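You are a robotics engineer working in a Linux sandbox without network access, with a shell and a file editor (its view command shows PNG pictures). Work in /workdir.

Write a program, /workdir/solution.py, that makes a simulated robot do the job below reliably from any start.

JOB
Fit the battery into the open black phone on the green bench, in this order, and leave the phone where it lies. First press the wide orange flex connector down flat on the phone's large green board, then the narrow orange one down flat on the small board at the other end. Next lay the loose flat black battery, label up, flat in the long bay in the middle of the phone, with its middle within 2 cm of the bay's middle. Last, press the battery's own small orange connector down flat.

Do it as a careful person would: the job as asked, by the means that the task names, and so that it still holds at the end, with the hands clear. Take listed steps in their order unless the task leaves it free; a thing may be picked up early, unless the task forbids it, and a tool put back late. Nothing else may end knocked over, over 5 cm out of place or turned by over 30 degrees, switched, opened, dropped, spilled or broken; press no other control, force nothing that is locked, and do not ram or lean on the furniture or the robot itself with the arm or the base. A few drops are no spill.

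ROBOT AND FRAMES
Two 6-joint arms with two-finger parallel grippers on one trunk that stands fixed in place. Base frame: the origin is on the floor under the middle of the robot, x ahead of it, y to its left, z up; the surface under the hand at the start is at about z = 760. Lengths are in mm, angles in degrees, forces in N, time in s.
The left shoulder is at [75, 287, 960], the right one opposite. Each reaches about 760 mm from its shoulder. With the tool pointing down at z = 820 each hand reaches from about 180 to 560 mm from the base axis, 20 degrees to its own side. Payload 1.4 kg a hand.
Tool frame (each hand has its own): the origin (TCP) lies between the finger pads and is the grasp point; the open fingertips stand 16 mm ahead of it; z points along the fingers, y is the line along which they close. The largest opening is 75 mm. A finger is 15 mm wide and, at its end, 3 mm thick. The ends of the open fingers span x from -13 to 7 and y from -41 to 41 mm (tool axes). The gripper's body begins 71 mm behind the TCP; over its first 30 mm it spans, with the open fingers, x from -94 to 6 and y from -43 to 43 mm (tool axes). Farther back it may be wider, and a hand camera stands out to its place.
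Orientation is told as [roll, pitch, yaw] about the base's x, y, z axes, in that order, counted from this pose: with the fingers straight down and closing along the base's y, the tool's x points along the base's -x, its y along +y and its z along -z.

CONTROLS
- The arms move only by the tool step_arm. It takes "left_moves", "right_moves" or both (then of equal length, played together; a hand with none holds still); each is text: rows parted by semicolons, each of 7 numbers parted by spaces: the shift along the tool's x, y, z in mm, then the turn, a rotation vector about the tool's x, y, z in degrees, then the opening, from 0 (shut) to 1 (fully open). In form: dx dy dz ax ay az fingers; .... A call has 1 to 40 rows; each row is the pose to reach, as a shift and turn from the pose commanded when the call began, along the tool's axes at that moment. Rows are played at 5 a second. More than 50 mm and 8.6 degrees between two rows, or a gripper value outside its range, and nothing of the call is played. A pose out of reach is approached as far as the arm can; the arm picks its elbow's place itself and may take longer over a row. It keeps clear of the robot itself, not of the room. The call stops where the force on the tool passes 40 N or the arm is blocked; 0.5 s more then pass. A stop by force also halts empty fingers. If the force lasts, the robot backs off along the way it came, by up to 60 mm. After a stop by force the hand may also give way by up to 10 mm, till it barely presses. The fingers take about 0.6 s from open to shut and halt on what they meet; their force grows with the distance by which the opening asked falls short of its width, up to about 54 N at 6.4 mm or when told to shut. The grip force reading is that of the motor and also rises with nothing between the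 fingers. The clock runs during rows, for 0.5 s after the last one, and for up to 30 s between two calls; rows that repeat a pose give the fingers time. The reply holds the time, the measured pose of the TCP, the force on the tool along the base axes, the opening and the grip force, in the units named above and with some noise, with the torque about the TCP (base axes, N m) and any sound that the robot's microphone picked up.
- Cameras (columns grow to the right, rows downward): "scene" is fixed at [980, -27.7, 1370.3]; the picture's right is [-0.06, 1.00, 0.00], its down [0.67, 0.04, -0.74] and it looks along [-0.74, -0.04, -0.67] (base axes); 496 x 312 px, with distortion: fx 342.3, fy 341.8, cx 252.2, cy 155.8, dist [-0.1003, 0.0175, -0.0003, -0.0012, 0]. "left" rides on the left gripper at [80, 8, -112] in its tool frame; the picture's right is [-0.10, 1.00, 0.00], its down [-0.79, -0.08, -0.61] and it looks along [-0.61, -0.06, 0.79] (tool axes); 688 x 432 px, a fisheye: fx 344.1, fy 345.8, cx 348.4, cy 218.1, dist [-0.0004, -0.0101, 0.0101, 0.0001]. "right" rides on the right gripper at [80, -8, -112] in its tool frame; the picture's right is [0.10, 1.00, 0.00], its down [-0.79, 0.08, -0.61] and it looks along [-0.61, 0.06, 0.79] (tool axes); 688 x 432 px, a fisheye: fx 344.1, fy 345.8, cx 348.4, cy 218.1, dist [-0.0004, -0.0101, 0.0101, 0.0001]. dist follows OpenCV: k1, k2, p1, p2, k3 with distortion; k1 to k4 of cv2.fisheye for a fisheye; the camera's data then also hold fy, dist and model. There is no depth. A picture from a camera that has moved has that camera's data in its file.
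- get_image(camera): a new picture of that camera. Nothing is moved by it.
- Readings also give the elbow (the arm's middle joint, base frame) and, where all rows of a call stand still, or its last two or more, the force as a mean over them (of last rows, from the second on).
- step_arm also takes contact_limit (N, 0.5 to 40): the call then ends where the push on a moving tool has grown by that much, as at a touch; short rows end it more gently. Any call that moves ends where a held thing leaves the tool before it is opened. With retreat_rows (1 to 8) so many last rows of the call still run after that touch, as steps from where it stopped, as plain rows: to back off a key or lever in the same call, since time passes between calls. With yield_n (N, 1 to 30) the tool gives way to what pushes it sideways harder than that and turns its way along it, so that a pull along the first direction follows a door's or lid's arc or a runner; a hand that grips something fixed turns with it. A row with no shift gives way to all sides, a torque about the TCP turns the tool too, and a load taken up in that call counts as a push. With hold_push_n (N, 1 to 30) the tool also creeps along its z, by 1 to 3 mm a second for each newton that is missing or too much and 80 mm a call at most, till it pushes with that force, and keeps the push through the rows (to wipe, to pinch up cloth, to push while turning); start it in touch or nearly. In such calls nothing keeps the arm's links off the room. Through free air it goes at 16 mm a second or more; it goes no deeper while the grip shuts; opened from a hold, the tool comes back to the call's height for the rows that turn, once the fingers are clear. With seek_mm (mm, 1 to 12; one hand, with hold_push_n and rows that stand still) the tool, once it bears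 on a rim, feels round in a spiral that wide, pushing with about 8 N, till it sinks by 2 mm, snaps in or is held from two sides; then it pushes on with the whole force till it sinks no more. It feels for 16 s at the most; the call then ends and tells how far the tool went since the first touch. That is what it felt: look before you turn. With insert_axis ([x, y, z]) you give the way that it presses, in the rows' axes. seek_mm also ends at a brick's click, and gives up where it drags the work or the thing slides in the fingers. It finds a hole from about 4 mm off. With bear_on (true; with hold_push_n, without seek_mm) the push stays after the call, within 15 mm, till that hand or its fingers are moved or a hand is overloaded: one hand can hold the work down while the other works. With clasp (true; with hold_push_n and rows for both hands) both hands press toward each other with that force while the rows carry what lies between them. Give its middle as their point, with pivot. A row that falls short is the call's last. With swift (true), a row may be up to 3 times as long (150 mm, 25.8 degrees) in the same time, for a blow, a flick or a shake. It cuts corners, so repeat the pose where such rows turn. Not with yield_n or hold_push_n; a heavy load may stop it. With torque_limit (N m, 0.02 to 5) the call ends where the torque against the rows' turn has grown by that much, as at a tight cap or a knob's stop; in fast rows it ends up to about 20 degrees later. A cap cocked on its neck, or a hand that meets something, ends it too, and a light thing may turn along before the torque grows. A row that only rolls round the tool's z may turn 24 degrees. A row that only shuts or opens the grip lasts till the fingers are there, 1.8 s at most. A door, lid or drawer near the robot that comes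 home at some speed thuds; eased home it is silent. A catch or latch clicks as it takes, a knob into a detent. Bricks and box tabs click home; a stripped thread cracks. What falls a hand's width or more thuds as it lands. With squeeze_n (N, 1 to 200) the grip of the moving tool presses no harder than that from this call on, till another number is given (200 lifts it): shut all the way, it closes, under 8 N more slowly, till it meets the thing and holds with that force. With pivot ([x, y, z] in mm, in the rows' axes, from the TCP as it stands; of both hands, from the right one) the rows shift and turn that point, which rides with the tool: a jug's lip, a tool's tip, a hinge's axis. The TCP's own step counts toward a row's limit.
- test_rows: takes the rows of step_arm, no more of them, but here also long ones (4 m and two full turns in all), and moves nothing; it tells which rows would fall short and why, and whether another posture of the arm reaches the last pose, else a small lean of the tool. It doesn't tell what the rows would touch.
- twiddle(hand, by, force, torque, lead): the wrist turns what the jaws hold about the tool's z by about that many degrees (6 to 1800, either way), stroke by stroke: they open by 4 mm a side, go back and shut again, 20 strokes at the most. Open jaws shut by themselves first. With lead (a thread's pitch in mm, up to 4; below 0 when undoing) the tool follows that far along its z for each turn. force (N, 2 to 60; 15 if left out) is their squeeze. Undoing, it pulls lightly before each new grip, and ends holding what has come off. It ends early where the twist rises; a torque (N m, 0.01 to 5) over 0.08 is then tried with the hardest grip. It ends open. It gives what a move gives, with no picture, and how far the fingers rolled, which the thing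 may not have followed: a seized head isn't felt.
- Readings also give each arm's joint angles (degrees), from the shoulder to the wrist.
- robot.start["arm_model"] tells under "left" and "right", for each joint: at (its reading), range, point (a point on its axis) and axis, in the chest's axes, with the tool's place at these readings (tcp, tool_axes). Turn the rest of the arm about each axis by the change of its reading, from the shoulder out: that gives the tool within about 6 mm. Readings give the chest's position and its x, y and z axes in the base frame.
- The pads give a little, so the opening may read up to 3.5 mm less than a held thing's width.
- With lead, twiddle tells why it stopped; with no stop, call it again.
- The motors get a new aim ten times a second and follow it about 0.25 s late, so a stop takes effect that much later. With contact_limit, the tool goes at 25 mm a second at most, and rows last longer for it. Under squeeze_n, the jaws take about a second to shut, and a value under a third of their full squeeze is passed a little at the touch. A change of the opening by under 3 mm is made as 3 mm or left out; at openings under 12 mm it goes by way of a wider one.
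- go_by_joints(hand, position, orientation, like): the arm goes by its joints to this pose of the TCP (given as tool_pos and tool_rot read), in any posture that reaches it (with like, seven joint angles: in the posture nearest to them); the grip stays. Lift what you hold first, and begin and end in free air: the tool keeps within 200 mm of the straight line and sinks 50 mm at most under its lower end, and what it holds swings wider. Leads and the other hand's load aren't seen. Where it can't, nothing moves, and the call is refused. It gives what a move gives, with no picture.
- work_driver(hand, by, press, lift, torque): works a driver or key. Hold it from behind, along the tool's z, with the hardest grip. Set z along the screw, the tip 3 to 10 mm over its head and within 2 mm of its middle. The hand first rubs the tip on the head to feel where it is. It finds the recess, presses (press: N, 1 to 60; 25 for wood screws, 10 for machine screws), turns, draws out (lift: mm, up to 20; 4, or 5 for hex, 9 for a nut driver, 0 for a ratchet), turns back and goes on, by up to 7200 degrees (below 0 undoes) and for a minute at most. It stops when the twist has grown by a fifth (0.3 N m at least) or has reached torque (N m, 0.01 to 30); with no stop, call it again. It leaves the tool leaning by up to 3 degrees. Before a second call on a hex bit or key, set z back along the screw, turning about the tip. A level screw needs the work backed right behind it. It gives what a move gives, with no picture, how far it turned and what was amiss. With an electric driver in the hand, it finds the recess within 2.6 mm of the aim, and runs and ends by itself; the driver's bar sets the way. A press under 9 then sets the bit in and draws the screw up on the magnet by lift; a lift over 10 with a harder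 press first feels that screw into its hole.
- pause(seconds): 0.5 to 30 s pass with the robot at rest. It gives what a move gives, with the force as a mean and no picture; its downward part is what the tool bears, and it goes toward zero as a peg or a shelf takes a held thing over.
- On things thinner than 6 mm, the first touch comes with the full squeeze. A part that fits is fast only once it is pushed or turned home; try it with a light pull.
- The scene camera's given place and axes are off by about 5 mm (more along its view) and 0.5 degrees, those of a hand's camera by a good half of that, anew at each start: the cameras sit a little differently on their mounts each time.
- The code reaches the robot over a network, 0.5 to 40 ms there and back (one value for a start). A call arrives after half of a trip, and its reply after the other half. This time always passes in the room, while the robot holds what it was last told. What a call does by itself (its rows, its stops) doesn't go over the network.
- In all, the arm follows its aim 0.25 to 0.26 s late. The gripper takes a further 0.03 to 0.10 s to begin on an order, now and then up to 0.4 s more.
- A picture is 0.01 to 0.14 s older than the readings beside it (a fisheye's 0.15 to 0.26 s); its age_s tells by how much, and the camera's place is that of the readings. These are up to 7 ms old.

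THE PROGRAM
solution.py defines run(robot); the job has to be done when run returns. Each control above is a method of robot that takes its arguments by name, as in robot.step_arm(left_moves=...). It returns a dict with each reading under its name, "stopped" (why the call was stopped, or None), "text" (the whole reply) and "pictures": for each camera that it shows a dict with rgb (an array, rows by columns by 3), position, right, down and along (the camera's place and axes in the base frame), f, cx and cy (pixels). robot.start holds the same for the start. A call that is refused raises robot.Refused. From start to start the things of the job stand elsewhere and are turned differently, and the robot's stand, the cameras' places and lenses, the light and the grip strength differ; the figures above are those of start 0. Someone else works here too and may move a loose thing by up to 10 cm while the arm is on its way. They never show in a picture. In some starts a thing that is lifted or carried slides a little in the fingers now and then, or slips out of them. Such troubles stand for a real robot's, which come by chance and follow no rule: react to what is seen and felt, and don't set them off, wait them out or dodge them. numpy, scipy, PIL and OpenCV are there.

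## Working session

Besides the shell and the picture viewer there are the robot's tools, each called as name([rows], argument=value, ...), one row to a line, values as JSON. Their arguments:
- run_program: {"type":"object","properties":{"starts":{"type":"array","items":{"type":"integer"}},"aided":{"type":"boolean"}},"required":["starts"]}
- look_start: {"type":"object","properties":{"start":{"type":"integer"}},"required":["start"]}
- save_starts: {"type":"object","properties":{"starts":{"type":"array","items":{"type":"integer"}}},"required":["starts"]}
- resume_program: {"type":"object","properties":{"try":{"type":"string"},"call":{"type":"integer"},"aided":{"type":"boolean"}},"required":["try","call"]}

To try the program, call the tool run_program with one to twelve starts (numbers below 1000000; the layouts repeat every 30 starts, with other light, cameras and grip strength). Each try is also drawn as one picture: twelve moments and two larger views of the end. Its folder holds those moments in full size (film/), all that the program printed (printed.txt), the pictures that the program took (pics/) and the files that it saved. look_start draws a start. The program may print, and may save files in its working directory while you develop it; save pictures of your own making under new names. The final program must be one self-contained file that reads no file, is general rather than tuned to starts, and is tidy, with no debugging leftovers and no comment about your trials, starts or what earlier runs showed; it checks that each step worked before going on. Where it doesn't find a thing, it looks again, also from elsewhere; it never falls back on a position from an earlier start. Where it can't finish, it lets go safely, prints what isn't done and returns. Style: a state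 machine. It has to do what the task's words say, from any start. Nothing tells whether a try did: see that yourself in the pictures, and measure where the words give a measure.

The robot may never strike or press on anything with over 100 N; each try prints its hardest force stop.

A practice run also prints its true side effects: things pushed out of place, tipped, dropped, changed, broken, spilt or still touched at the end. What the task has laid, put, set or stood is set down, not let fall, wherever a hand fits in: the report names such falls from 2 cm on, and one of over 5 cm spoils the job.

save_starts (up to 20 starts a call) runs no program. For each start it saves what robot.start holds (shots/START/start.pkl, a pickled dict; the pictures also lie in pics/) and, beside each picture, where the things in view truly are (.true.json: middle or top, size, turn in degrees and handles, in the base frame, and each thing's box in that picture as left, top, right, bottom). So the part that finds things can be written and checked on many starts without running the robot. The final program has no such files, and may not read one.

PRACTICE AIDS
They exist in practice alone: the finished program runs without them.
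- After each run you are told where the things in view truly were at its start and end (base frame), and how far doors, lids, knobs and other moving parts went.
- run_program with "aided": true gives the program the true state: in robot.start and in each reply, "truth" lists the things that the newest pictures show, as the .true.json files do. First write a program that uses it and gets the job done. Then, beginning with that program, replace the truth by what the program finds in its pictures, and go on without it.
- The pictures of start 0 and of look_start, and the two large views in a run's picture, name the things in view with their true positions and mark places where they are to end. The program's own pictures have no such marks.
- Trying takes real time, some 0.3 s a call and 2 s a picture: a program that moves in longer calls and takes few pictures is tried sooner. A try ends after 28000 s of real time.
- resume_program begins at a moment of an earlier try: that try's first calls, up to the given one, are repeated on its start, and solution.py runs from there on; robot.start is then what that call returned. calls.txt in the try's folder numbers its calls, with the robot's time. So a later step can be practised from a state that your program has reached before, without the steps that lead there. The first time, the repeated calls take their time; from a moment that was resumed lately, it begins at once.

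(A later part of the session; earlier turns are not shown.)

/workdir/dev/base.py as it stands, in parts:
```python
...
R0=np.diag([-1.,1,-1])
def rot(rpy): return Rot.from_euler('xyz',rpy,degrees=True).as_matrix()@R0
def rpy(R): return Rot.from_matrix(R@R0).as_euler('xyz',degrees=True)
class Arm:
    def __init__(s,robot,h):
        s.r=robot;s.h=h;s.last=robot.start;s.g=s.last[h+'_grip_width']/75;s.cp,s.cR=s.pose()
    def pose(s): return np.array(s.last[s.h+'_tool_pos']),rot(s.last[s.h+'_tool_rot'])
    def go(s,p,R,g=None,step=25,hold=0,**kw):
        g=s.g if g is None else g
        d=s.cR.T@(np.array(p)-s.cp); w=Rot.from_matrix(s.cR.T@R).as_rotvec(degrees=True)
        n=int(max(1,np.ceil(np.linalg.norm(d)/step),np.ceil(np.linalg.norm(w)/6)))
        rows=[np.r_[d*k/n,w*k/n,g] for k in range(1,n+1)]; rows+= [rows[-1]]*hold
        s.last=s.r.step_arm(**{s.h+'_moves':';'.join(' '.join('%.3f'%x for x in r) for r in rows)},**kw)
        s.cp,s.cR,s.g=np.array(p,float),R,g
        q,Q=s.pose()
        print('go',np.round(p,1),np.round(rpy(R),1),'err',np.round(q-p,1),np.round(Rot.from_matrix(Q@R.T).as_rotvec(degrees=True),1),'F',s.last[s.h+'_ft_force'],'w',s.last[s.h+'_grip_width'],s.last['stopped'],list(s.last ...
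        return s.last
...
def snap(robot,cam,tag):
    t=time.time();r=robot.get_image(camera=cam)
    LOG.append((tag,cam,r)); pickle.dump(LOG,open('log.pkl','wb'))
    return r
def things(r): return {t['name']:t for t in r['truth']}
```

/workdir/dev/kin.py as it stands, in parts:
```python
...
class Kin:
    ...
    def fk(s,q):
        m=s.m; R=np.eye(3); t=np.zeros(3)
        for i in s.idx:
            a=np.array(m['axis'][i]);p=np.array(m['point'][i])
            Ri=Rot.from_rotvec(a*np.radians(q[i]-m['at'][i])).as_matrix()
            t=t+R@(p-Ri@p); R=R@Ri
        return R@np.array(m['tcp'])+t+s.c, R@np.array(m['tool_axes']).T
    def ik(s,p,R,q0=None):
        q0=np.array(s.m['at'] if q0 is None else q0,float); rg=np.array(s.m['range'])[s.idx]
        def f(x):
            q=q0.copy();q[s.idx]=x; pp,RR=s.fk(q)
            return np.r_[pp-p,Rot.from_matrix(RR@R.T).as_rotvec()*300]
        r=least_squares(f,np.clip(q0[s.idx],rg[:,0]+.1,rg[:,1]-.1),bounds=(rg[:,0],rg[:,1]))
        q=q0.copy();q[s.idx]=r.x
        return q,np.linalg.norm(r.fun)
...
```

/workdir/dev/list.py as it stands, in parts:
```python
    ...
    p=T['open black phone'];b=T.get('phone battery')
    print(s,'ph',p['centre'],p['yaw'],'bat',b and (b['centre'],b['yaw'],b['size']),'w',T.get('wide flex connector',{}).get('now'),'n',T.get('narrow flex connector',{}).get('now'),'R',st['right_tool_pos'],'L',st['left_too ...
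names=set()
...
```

View /workdir/dev/a.png

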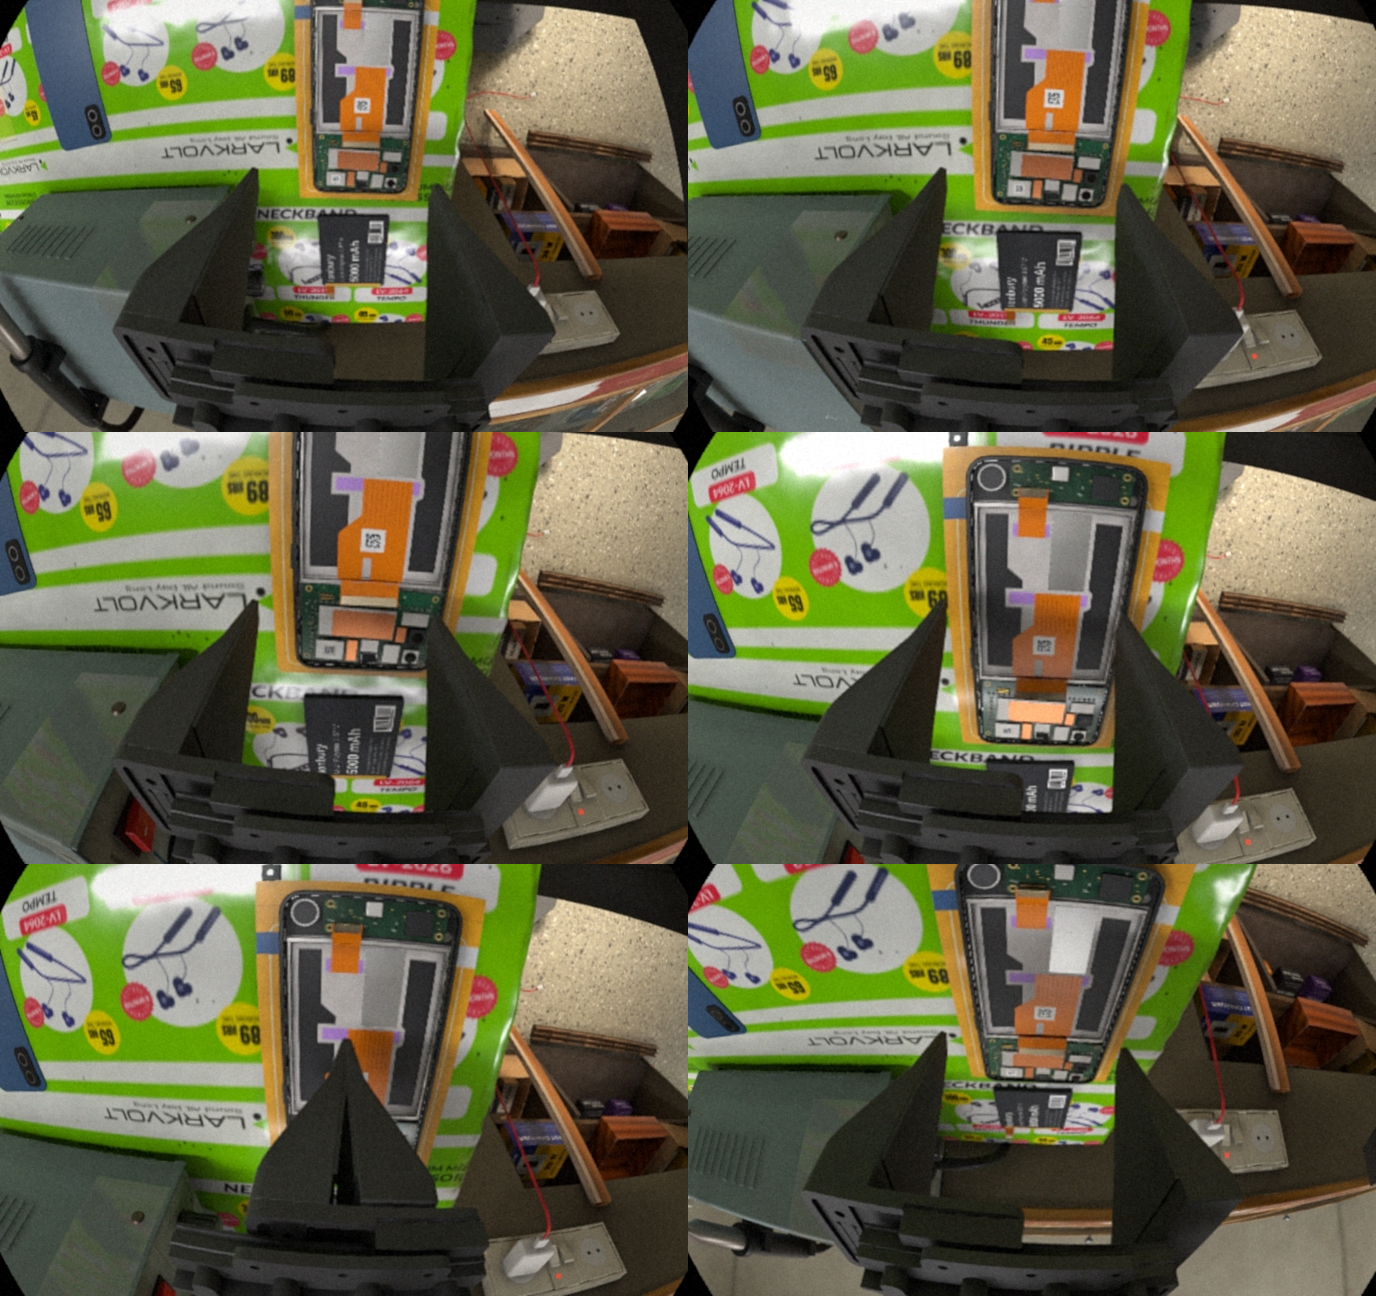

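View /workdir/dev/b.png

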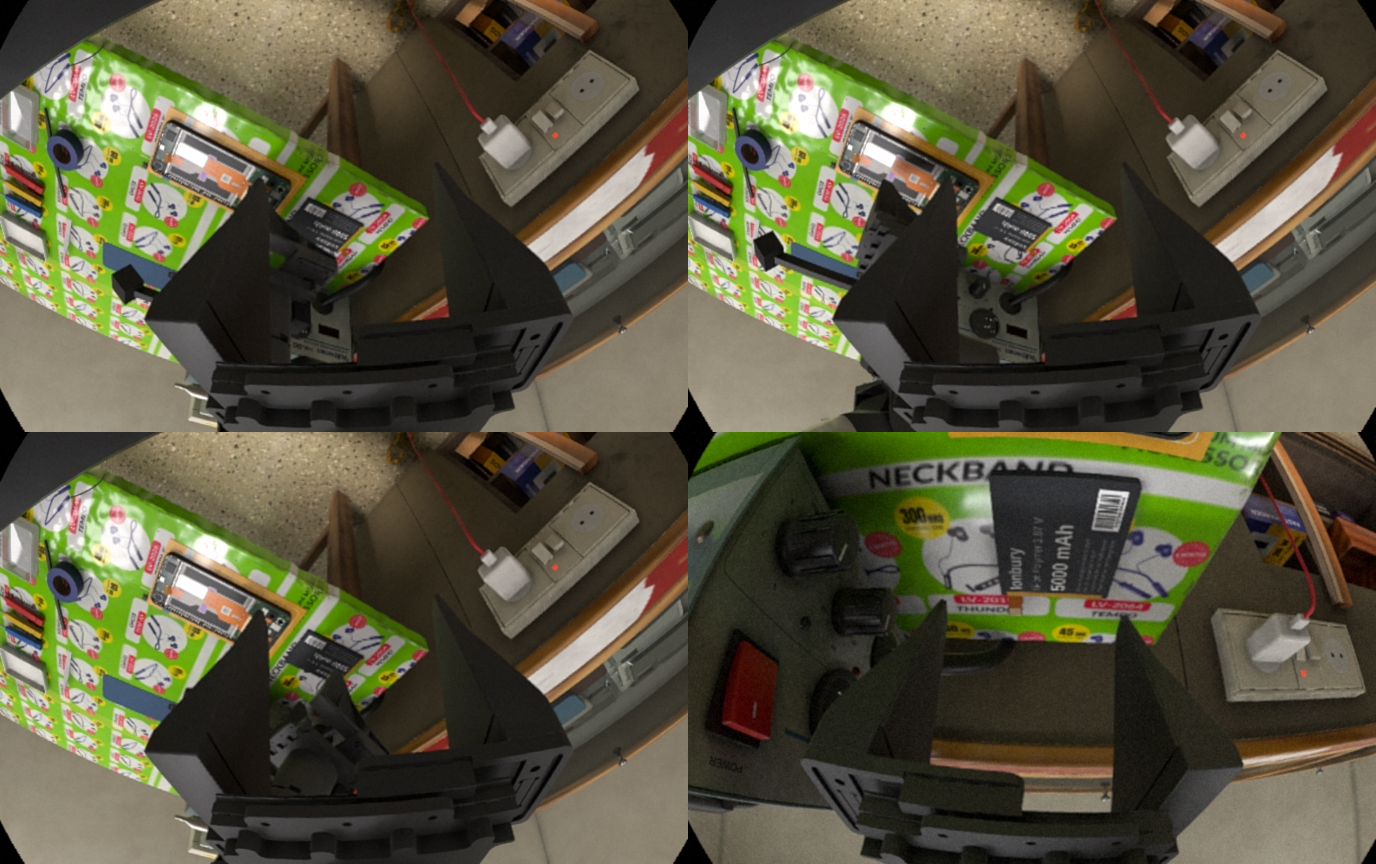

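```bash
cd /workdir; cat > dev/cam.py <<'E'
import numpy as np, cv2, pickle, glob
def proj(p,X,pos=None,A=None):
    A=np.array([p['right'],p['down'],p['along']]) if A is None else A
    pos=np.array(p['position']) if pos is None else pos
    c=(np.asarray(X,float)-pos)@A.T; k=p['dist']
    if p['model']=='fisheye':
        r=np.hypot(c[...,0],c[...,1]); t=np.arctan2(r,c[...,2]); t2=t*t
        s=t*(1+t2*(k[0]+t2*(k[1]+t2*(k[2]+t2*k[3]))))/np.maximum(r,1e-9)
        x,y=c[...,0]*s,c[...,1]*s
    else:
        a,b=c[...,0]/c[...,2],c[...,1]/c[...,2]; r2=a*a+b*b; s=1+r2*(k[0]+r2*(k[1]+r2*k[4]))
        x=a*s+2*k[2]*a*b+k[3]*(r2+2*a*a); y=b*s+k[2]*(r2+2*b*b)+2*k[3]*a*b
    return np.stack([p['f']*x+p['cx'],p['fy']*y+p['cy']],-1)
def rect(p,o,yaw,ur,vr,res,z=None,pos=None,A=None):
    u=np.arange(ur[0],ur[1]+1e-6,res);v=np.arange(vr[1],vr[0]-1e-6,-res)
    U,V=np.meshgrid(u,v);c,s=np.cos(np.radians(yaw)),np.sin(np.radians(yaw))
    X=np.stack([o[0]+c*U-s*V,o[1]+s*U+c*V,0*U+z],-1)
    m=proj(p,X,pos,A).astype(np.float32)
    return cv2.remap(p['rgb'],m[...,0],m[...,1],cv2.INTER_CUBIC)
def save(n,im): cv2.imwrite(n,np.ascontiguousarray(im[:,:,::-1]) if im.ndim==3 else im)
E
python3 -c "
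import sys;sys.path.insert(0,'dev')
from cam import *
L=pickle.load(open('runs/003_start1/log.pkl','rb'))
P={t:r['pictures'][c] for t,c,r in L if c=='right'}
a=rect(P['d'],[367,-96],44,(-100,100),(-55,55),.14,768)
b=rect(P['c'],[367,-96],44,(-100,100),(-55,55),.14,768)
save('dev/a.png',np.vstack([a,b]))
save('dev/b.png',rect(P['g'],[478,6],45,(-70,70),(-55,55),.14,765))
"
```

```text
(no output)
```

View /workdir/dev/a.png

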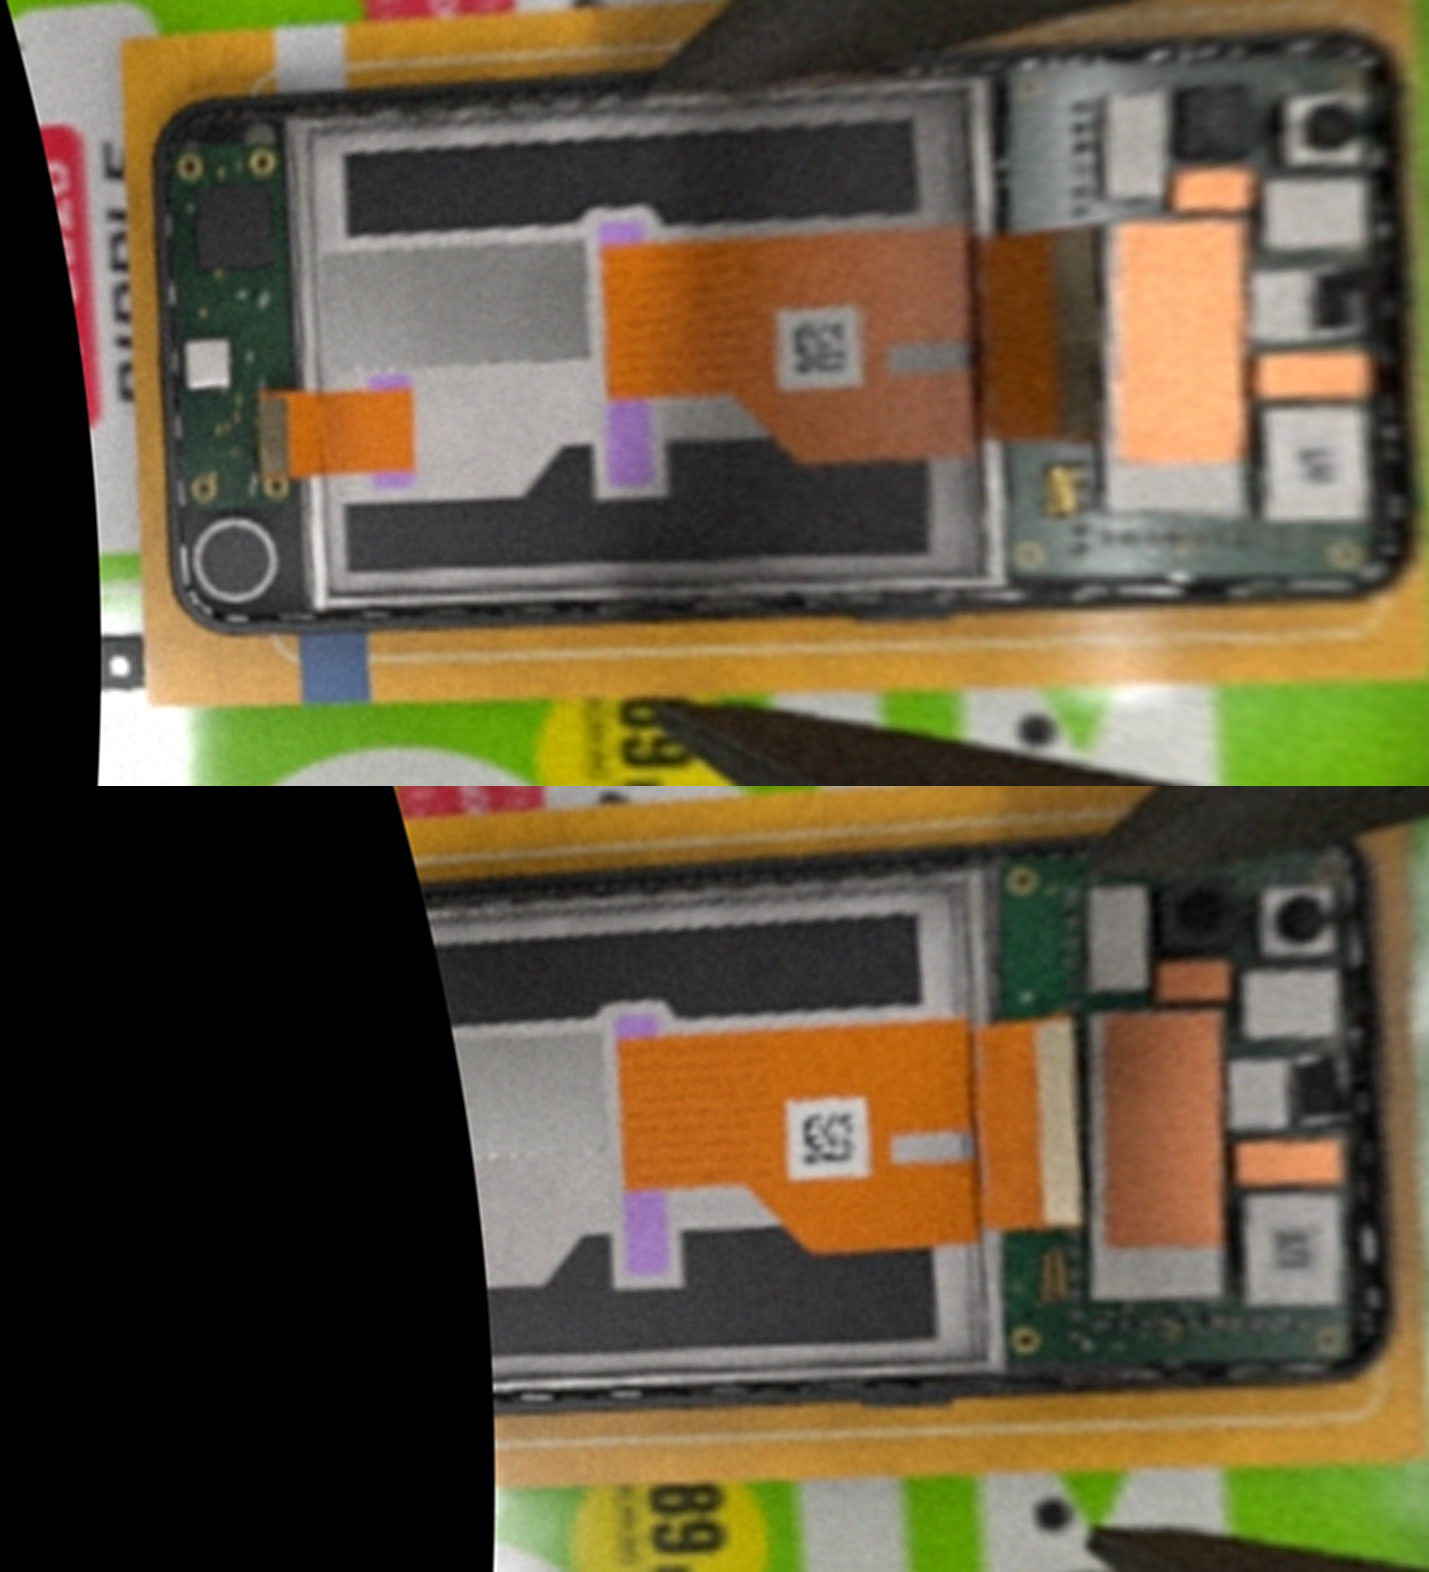

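View /workdir/dev/b.png

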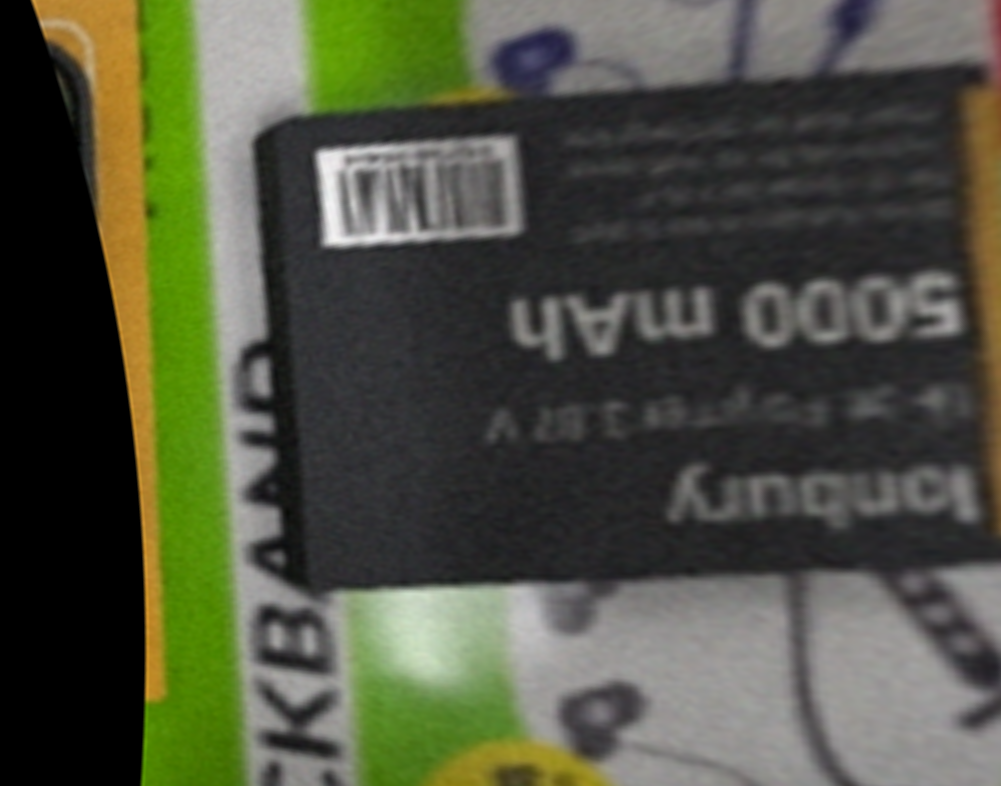

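```bash
cd /workdir; sed -i 's/^        print(.go.,/        if s.verbose: print("go",/; s/^class Arm:/class Arm:\n    verbose=False/' dev/base.py; cat dev/base.py > solution.py; cat >> solution.py <<'E'
def run(robot):
    T=things(robot.start); ph=np.array(T['open black phone']['centre']); b=np.array(T['phone battery']['centre'])
    u=np.array([.719,.695,0]); v=np.array([-.695,.719,0]); z=np.array([0,0,1.])
    A=Arm(robot,'right'); B=Arm(robot,'left')
    B.go([250,300,1000],rot([0,0,0]))
    data=[]
    def go(p,R,tag,**k):
        r=A.go(p,R,**k); data.append((tag,np.array(p),R,{a:x for a,x in r.items() if a not in('truth','pictures','text')}))
    for th in [0,35]:
        p=ph+45*z; R=rot([0,-th,44]); go(p+60*z,R,'pre'); go(p,R,'pre',hold=3)
        for k in range(3): go(p,R,'still')
        for nm,d in [('u',u),('v',v),('z',z)]:
            for x in list(np.arange(1.5,13,1.5))+list(np.arange(10.5,-13,-1.5))+list(np.arange(-10.5,.1,1.5)):
                go(p+x*d,R,(th,nm))
        for x in list(np.arange(.5,4.1,.5))+list(np.arange(3.5,-4.1,-.5)):
            go(p,rot([0,0,x])@R0@R,(th,'yaw'))
    pickle.dump((robot.start['arm_model'],data),open('fric.pkl','wb'))
    for k,(du,dv,dz,r) in enumerate([(20,0,100,[0,0,44]),(-10,0,35,[0,0,44]),(-10,0,35,[0,15,44]),(30,0,35,[0,15,44]),(30,20,35,[15,0,44]),(-10,-20,35,[-15,0,44]),(-30,0,35,[0,0,44]),(-10,0,35,[0,-20,44]),(-10,0,30,[0,-35,44]),(-10,0,40,[0,0,0]),(-10,0,40,[0,0,80])]):
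        go(ph+du*u+dv*v+dz*z,rot(r),'view',hold=3); snap(robot,'right',('ph',k))
    go(ph+100*z,rot([0,-20,44]),'view')
    for k,(du,dv,dz,r) in enumerate([(-40,0,90,[0,-10,44]),(-30,0,50,[0,-15,44]),(0,0,40,[0,-30,44]),(0,0,35,[0,-40,44]),(-20,10,50,[-15,-20,44])]):
        go(b+du*u+dv*v+dz*z,rot(r),'view',hold=3); snap(robot,'right',('b',k))
E
```

```text
(no output)
```

run_program(starts=[5], aided=true)

```text
start 5: the program ran to its end; ended at 226 s after 284 calls; force stops 0; side effects: none; picture: runs/004_start5/film.png
truly, at the start (base frame, mm): wide flex connector middle [394.0, -71.0, 770.0], turned to 24.1 degrees (shut 0.0, open 100.0); narrow flex connector middle [326.0, -148.0, 770.0], turned to 22.0 degrees (shut 0.0, open 100.0); phone battery middle [462.0, 33.0, 762.0], turned -135.0 degrees; open black phone middle [367.0, -96.0, 766.0], turned -136.0 degrees; battery connector middle [512.0, 51.0, 769.0], turned to 55.0 degrees (shut 0.0, open 100.0); front camera module middle [332.0, -189.0, 762.0], turned -135.0 degrees; station power switch middle [521.0, -96.0, 859.0], turned to -11.0 degrees (shut -11.0, open 11.0); charging board middle [311.0, -141.0, 767.0], turned -136.0 degrees; packed screen guard middle [369.0, -94.0, 761.0], turned -136.0 degrees; air dial middle [513.0, -92.0, 800.0], turned to 135.0 degrees (shut 0.0, open 270.0); main board middle [407.0, -57.0, 768.0], turned -138.0 degrees; insulating tape roll middle [270.0, -296.0, 768.0], turned -135.0 degrees; pry stick middle [273.0, -332.0, 762.0], turned -29.0 degrees; heat dial middle [548.0, -57.0, 800.0], turned to 135.0 degrees (shut 0.0, open 270.0); back cover middle [520.0, -322.0, 761.0], turned -132.0 degrees; antenna lead middle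 [180.0, -192.0, 761.0]
truly, at the end (base frame, mm): wide flex connector middle [394.0, -71.0, 770.0], turned to 23.2 degrees (shut 0.0, open 100.0); narrow flex connector middle [326.0, -148.0, 770.0], turned to 22.0 degrees (shut 0.0, open 100.0); phone battery middle [462.0, 33.0, 762.0], turned -135.0 degrees; open black phone middle [367.0, -96.0, 766.0], turned -136.0 degrees; battery connector middle [512.0, 51.0, 769.0], turned to 55.0 degrees (shut 0.0, open 100.0); main board middle [407.0, -57.0, 768.0], turned -138.0 degrees; heat dial middle [548.0, -57.0, 800.0], turned to 135.0 degrees (shut 0.0, open 270.0); air dial middle [513.0, -92.0, 800.0], turned to 135.0 degrees (shut 0.0, open 270.0); packed screen guard middle [369.0, -94.0, 761.0], turned -136.0 degrees; station power switch middle [521.0, -96.0, 859.0], turned to -11.0 degrees (shut -11.0, open 11.0); charging board middle [311.0, -141.0, 767.0], turned -136.0 degrees; USB plug middle [375.0, 223.0, 745.0], turned -47.0 degrees; phone charger middle [407.0, 253.0, 745.0], turned -47.0 degrees; hot air station middle [653.0, -141.0, 844.0], turned -135.0 degrees; spare socket switch middle [365.0, 317.0, 739.0], turned to -11.0 degrees (shut -11.0, open 11.0); charger socket switch middle [380.0, 301.0, 739.0], turned to 11.0 degrees (shut -11.0, open 11.0)
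truly, parts that move: wide flex connector turns from 0 (shut) to 100 (open) degrees: 24.1 at the start, 23.2 to 24.1 on the way, 23.2 at the end; narrow flex connector turns from 0 (shut) to 100 (open) degrees: 22 at the start, 22 to 22 on the way, 22 at the end; battery connector turns from 0 (shut) to 100 (open) degrees: 55 at the start, 55 to 55 on the way, 55 at the end; station power switch turns from -11 (shut) to 11 (open) degrees: -11 at the start, -11 to -11 on the way, -11 at the end; air dial turns from 0 (shut) to 270 (open) degrees: 135 at the start, 135 to 135 on the way, 135 at the end; heat dial turns from 0 (shut) to 270 (open) degrees: 135 at the start, 135 to 135 on the way, 135 at the end; spare socket switch turns from -11 (shut) to 11 (open) degrees: -11 at the start, -11 to -11 on the way, -11 at the end; power key slides from 0 (shut) to 1 (open) mm: -0 at the start, -0 to -0 on the way, -0 at the end
```

```bash
cd /workdir; cat > dev/fr.py <<'E'
import sys;sys.path.insert(0,'dev')
from kin import *
import matplotlib; matplotlib.use('Agg'); import matplotlib.pyplot as plt
m,D=pickle.load(open(sys.argv[1],'rb'))
K=Kin(m['right'])
Q=[];C=[];E=[];F=[]
for tag,p,R,r in D:
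    q=np.array(r['right_joint angles']); pp,RR=K.fk(q)
    qc,_=K.ik(p,R,q); qm,_=K.ik(np.array(r['right_tool_pos']),rot(r['right_tool_rot']),q)
    Q.append(qm);C.append(qc);E.append(np.r_[pp-r['right_tool_pos'],np.array(r['right_tool_pos'])-p]);F.append(r['right_ft_force'])
Q=np.array(Q);C=np.array(C);E=np.array(E)
print('fk err',E[:,:3].mean(0),E[:,:3].std(0))
f,ax=plt.subplots(7,2,figsize=(16,12))
for k,i in enumerate(K.idx):
    ax[k,0].plot(C[:,i]-0);ax[k,0].plot(Q[:,i]);ax[k,1].plot(Q[:,i]-C[:,i]);ax[k,1].grid()
ax[6,0].plot(E[:,3:]);ax[6,1].plot(F)
plt.tight_layout();plt.savefig('dev/a.png',dpi=90)
E
python3 dev/fr.py runs/004_start5/fric.pkl
```

```text
Traceback (most recent call last):
  File "/workdir/dev/fr.py", line 3, in <module>
    import matplotlib; matplotlib.use('Agg'); import matplotlib.pyplot as plt
    ^^^^^^^^^^^^^^^^^
ModuleNotFoundError: No module named 'matplotlib'
```

View /workdir/dev/a.png

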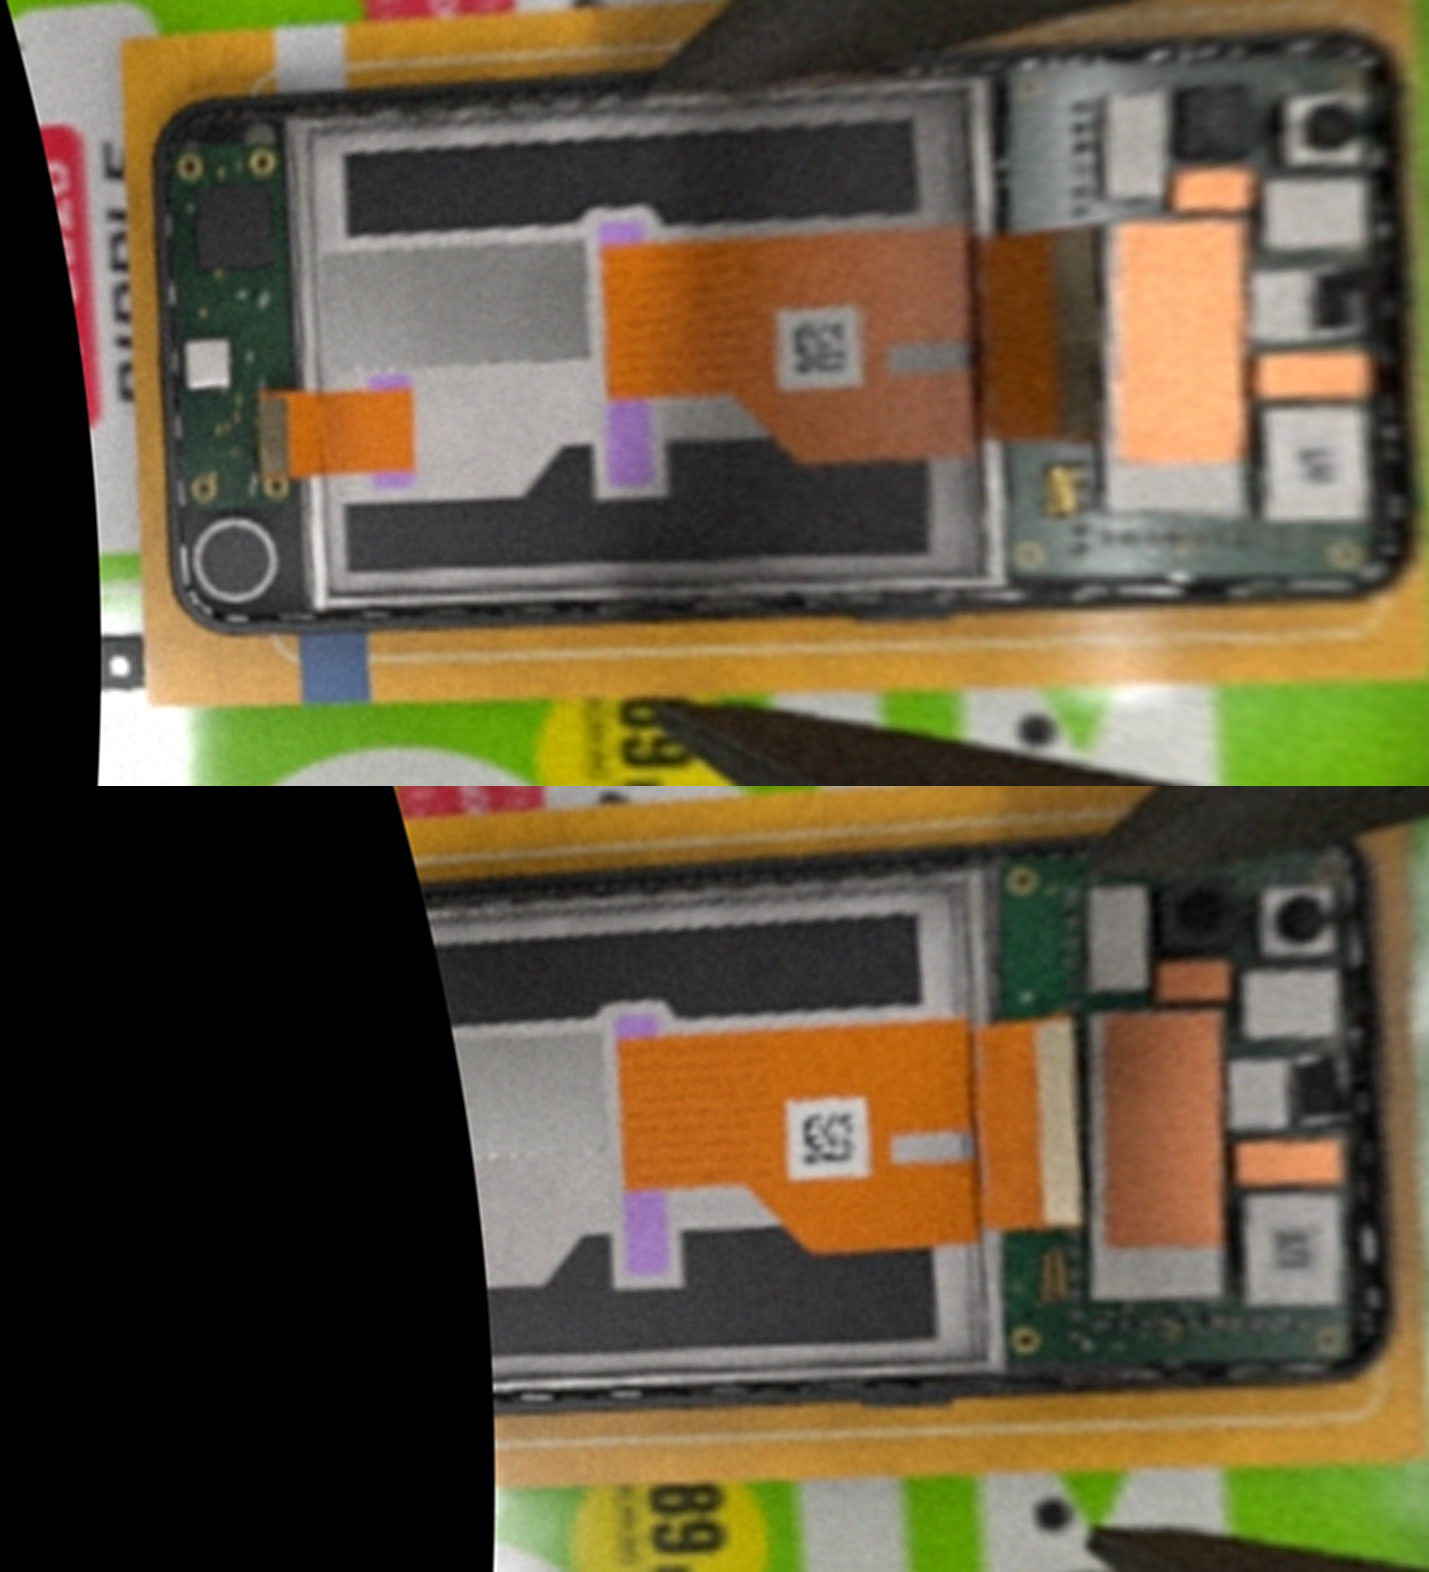

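```bash
cd /workdir; cat > dev/plot.py <<'E'
import numpy as np,cv2
COL=[(200,0,0),(0,140,0),(0,0,220),(0,150,200),(150,0,150),(0,0,0)]
def panel(Y,title='',w=700,h=150):
    Y=np.array(Y,float); Y=Y[:,None] if Y.ndim==1 else Y
    im=np.full((h,w,3),255,np.uint8); lo,hi=Y.min(),Y.max()+1e-9
    f=lambda y:(h-6-(y-lo)/(hi-lo)*(h-12))
    if lo<0<hi: cv2.line(im,(0,int(f(0))),(w,int(f(0))),(200,200,200))
    for k in range(Y.shape[1]):
        cv2.polylines(im,[np.int32(np.c_[np.linspace(45,w-3,len(Y)),f(Y[:,k])])],0,COL[k%6],1,cv2.LINE_AA)
    cv2.putText(im,'%.2f %s'%(hi,title),(0,12),0,.4,(0,0,0));cv2.putText(im,'%.2f'%lo,(0,h-4),0,.4,(0,0,0));im[-1]=0;im[:,-1]=0
    return im
E
sed -i '/matplotlib/d; /^f,ax=/,$d' dev/fr.py; cat >> dev/fr.py <<'E'
from plot import *
rows=[]
for k,i in enumerate(K.idx):
    c=C[:,i].copy();q=Q[:,i].copy();n=[j for j,d in enumerate(D) if d[0]=='pre'][2]
    for a,b in [(0,n),(n,len(c))]:
        mm=np.median(c[a:b]);c[a:b]-=mm;q[a:b]-=mm
    rows.append(np.hstack([panel(np.clip(np.c_[c,q],-4,4),'j%d'%i),panel(Q[:,i]-C[:,i])]))
rows.append(np.hstack([panel(E[:,3:]),panel(F)]))
cv2.imwrite('dev/a.png',np.vstack(rows))
E
python3 dev/fr.py runs/004_start5/fric.pkl
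```

```text
fk err [ 0.04008404 -0.07042972 -0.03648962] [0.23154856 0.23413834 0.23653363]
```

View /workdir/dev/a.png

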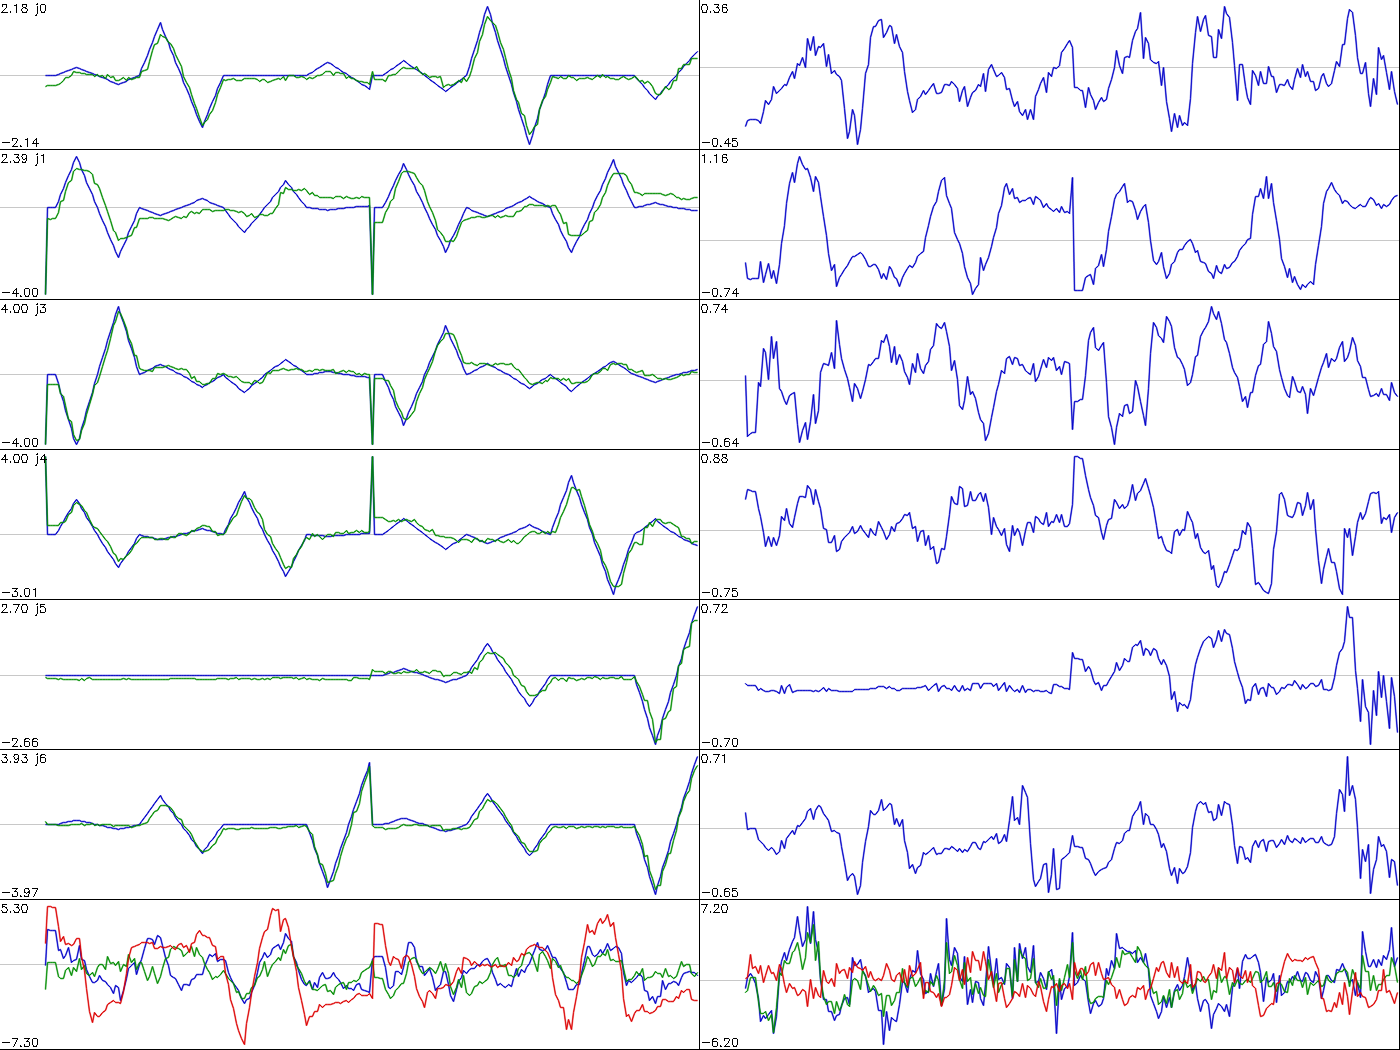

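```bash
cd /workdir; cat >> dev/kin.py <<'E'
def jac(K,q):
    p,R=K.fk(q);J=[]
    for i in K.idx:
        d=np.array(q,float);d[i]+=1e-3;p2,R2=K.fk(d)
        J.append(np.r_[(p2-p)/1000,Rot.from_matrix(R2@R.T).as_rotvec()]/np.radians(1e-3))
    return np.array(J).T
E
cat > dev/fr2.py <<'E'
import sys;sys.path.insert(0,'dev')
from kin import *
from plot import *
m,D=pickle.load(open(sys.argv[1],'rb'))
K=Kin(m['right']);L=[];T=[]
for tag,p,R,r in D:
    q=np.array(r['right_joint angles'])
    qc,_=K.ik(p,R,q); qm,_=K.ik(np.array(r['right_tool_pos']),rot(r['right_tool_rot']),q)
    L.append(np.radians(qm-qc)[K.idx]);T.append(jac(K,qm).T@np.r_[r['right_ft_force'],r['right_torque']])
L=np.array(L);T=np.array(T);rows=[]
for k in range(6):
    a=np.polyfit(L[:,k],T[:,k],1);print(k,a,np.corrcoef(L[:,k],T[:,k])[0,1],T[:,k].std())
    rows.append(panel(np.c_[L[:,k]*a[0],T[:,k]],str(k),1400,130))
cv2.imwrite('dev/a.png',np.vstack(rows))
E
python3 dev/fr2.py runs/004_start5/fric.pkl;python3 -c "
import sys;sys.path.insert(0,'dev')
from cam import *
L=pickle.load(open('runs/004_start5/log.pkl','rb'))
im=[cv2.resize(r['pictures'][c]['rgb'],None,fx=.6,fy=.6,interpolation=cv2.INTER_AREA) for t,c,r in L]
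save('dev/b.png',np.vstack([np.hstack(im[i*4:i*4+4]) for i in range(4)]))
"
```

```text
0 [4.12516912e+01 3.18281865e-03] 0.47915162762304153 0.24770578640926788
1 [17.39643329  0.04035008] 0.3228453282825094 0.4645654248757283
2 [ 1.04981853e+02 -7.45393540e-02] 0.5991689691717998 0.8943208012205918
3 [-30.7262455    0.04833111] -0.2721054578202021 0.6083530218669085
4 [-1.23759761e+01  2.58632104e-03] -0.3699595545464404 0.11327600750572239
5 [7.87100874e+00 7.55248081e-03] 0.534755316135524 0.059560804233775674
```

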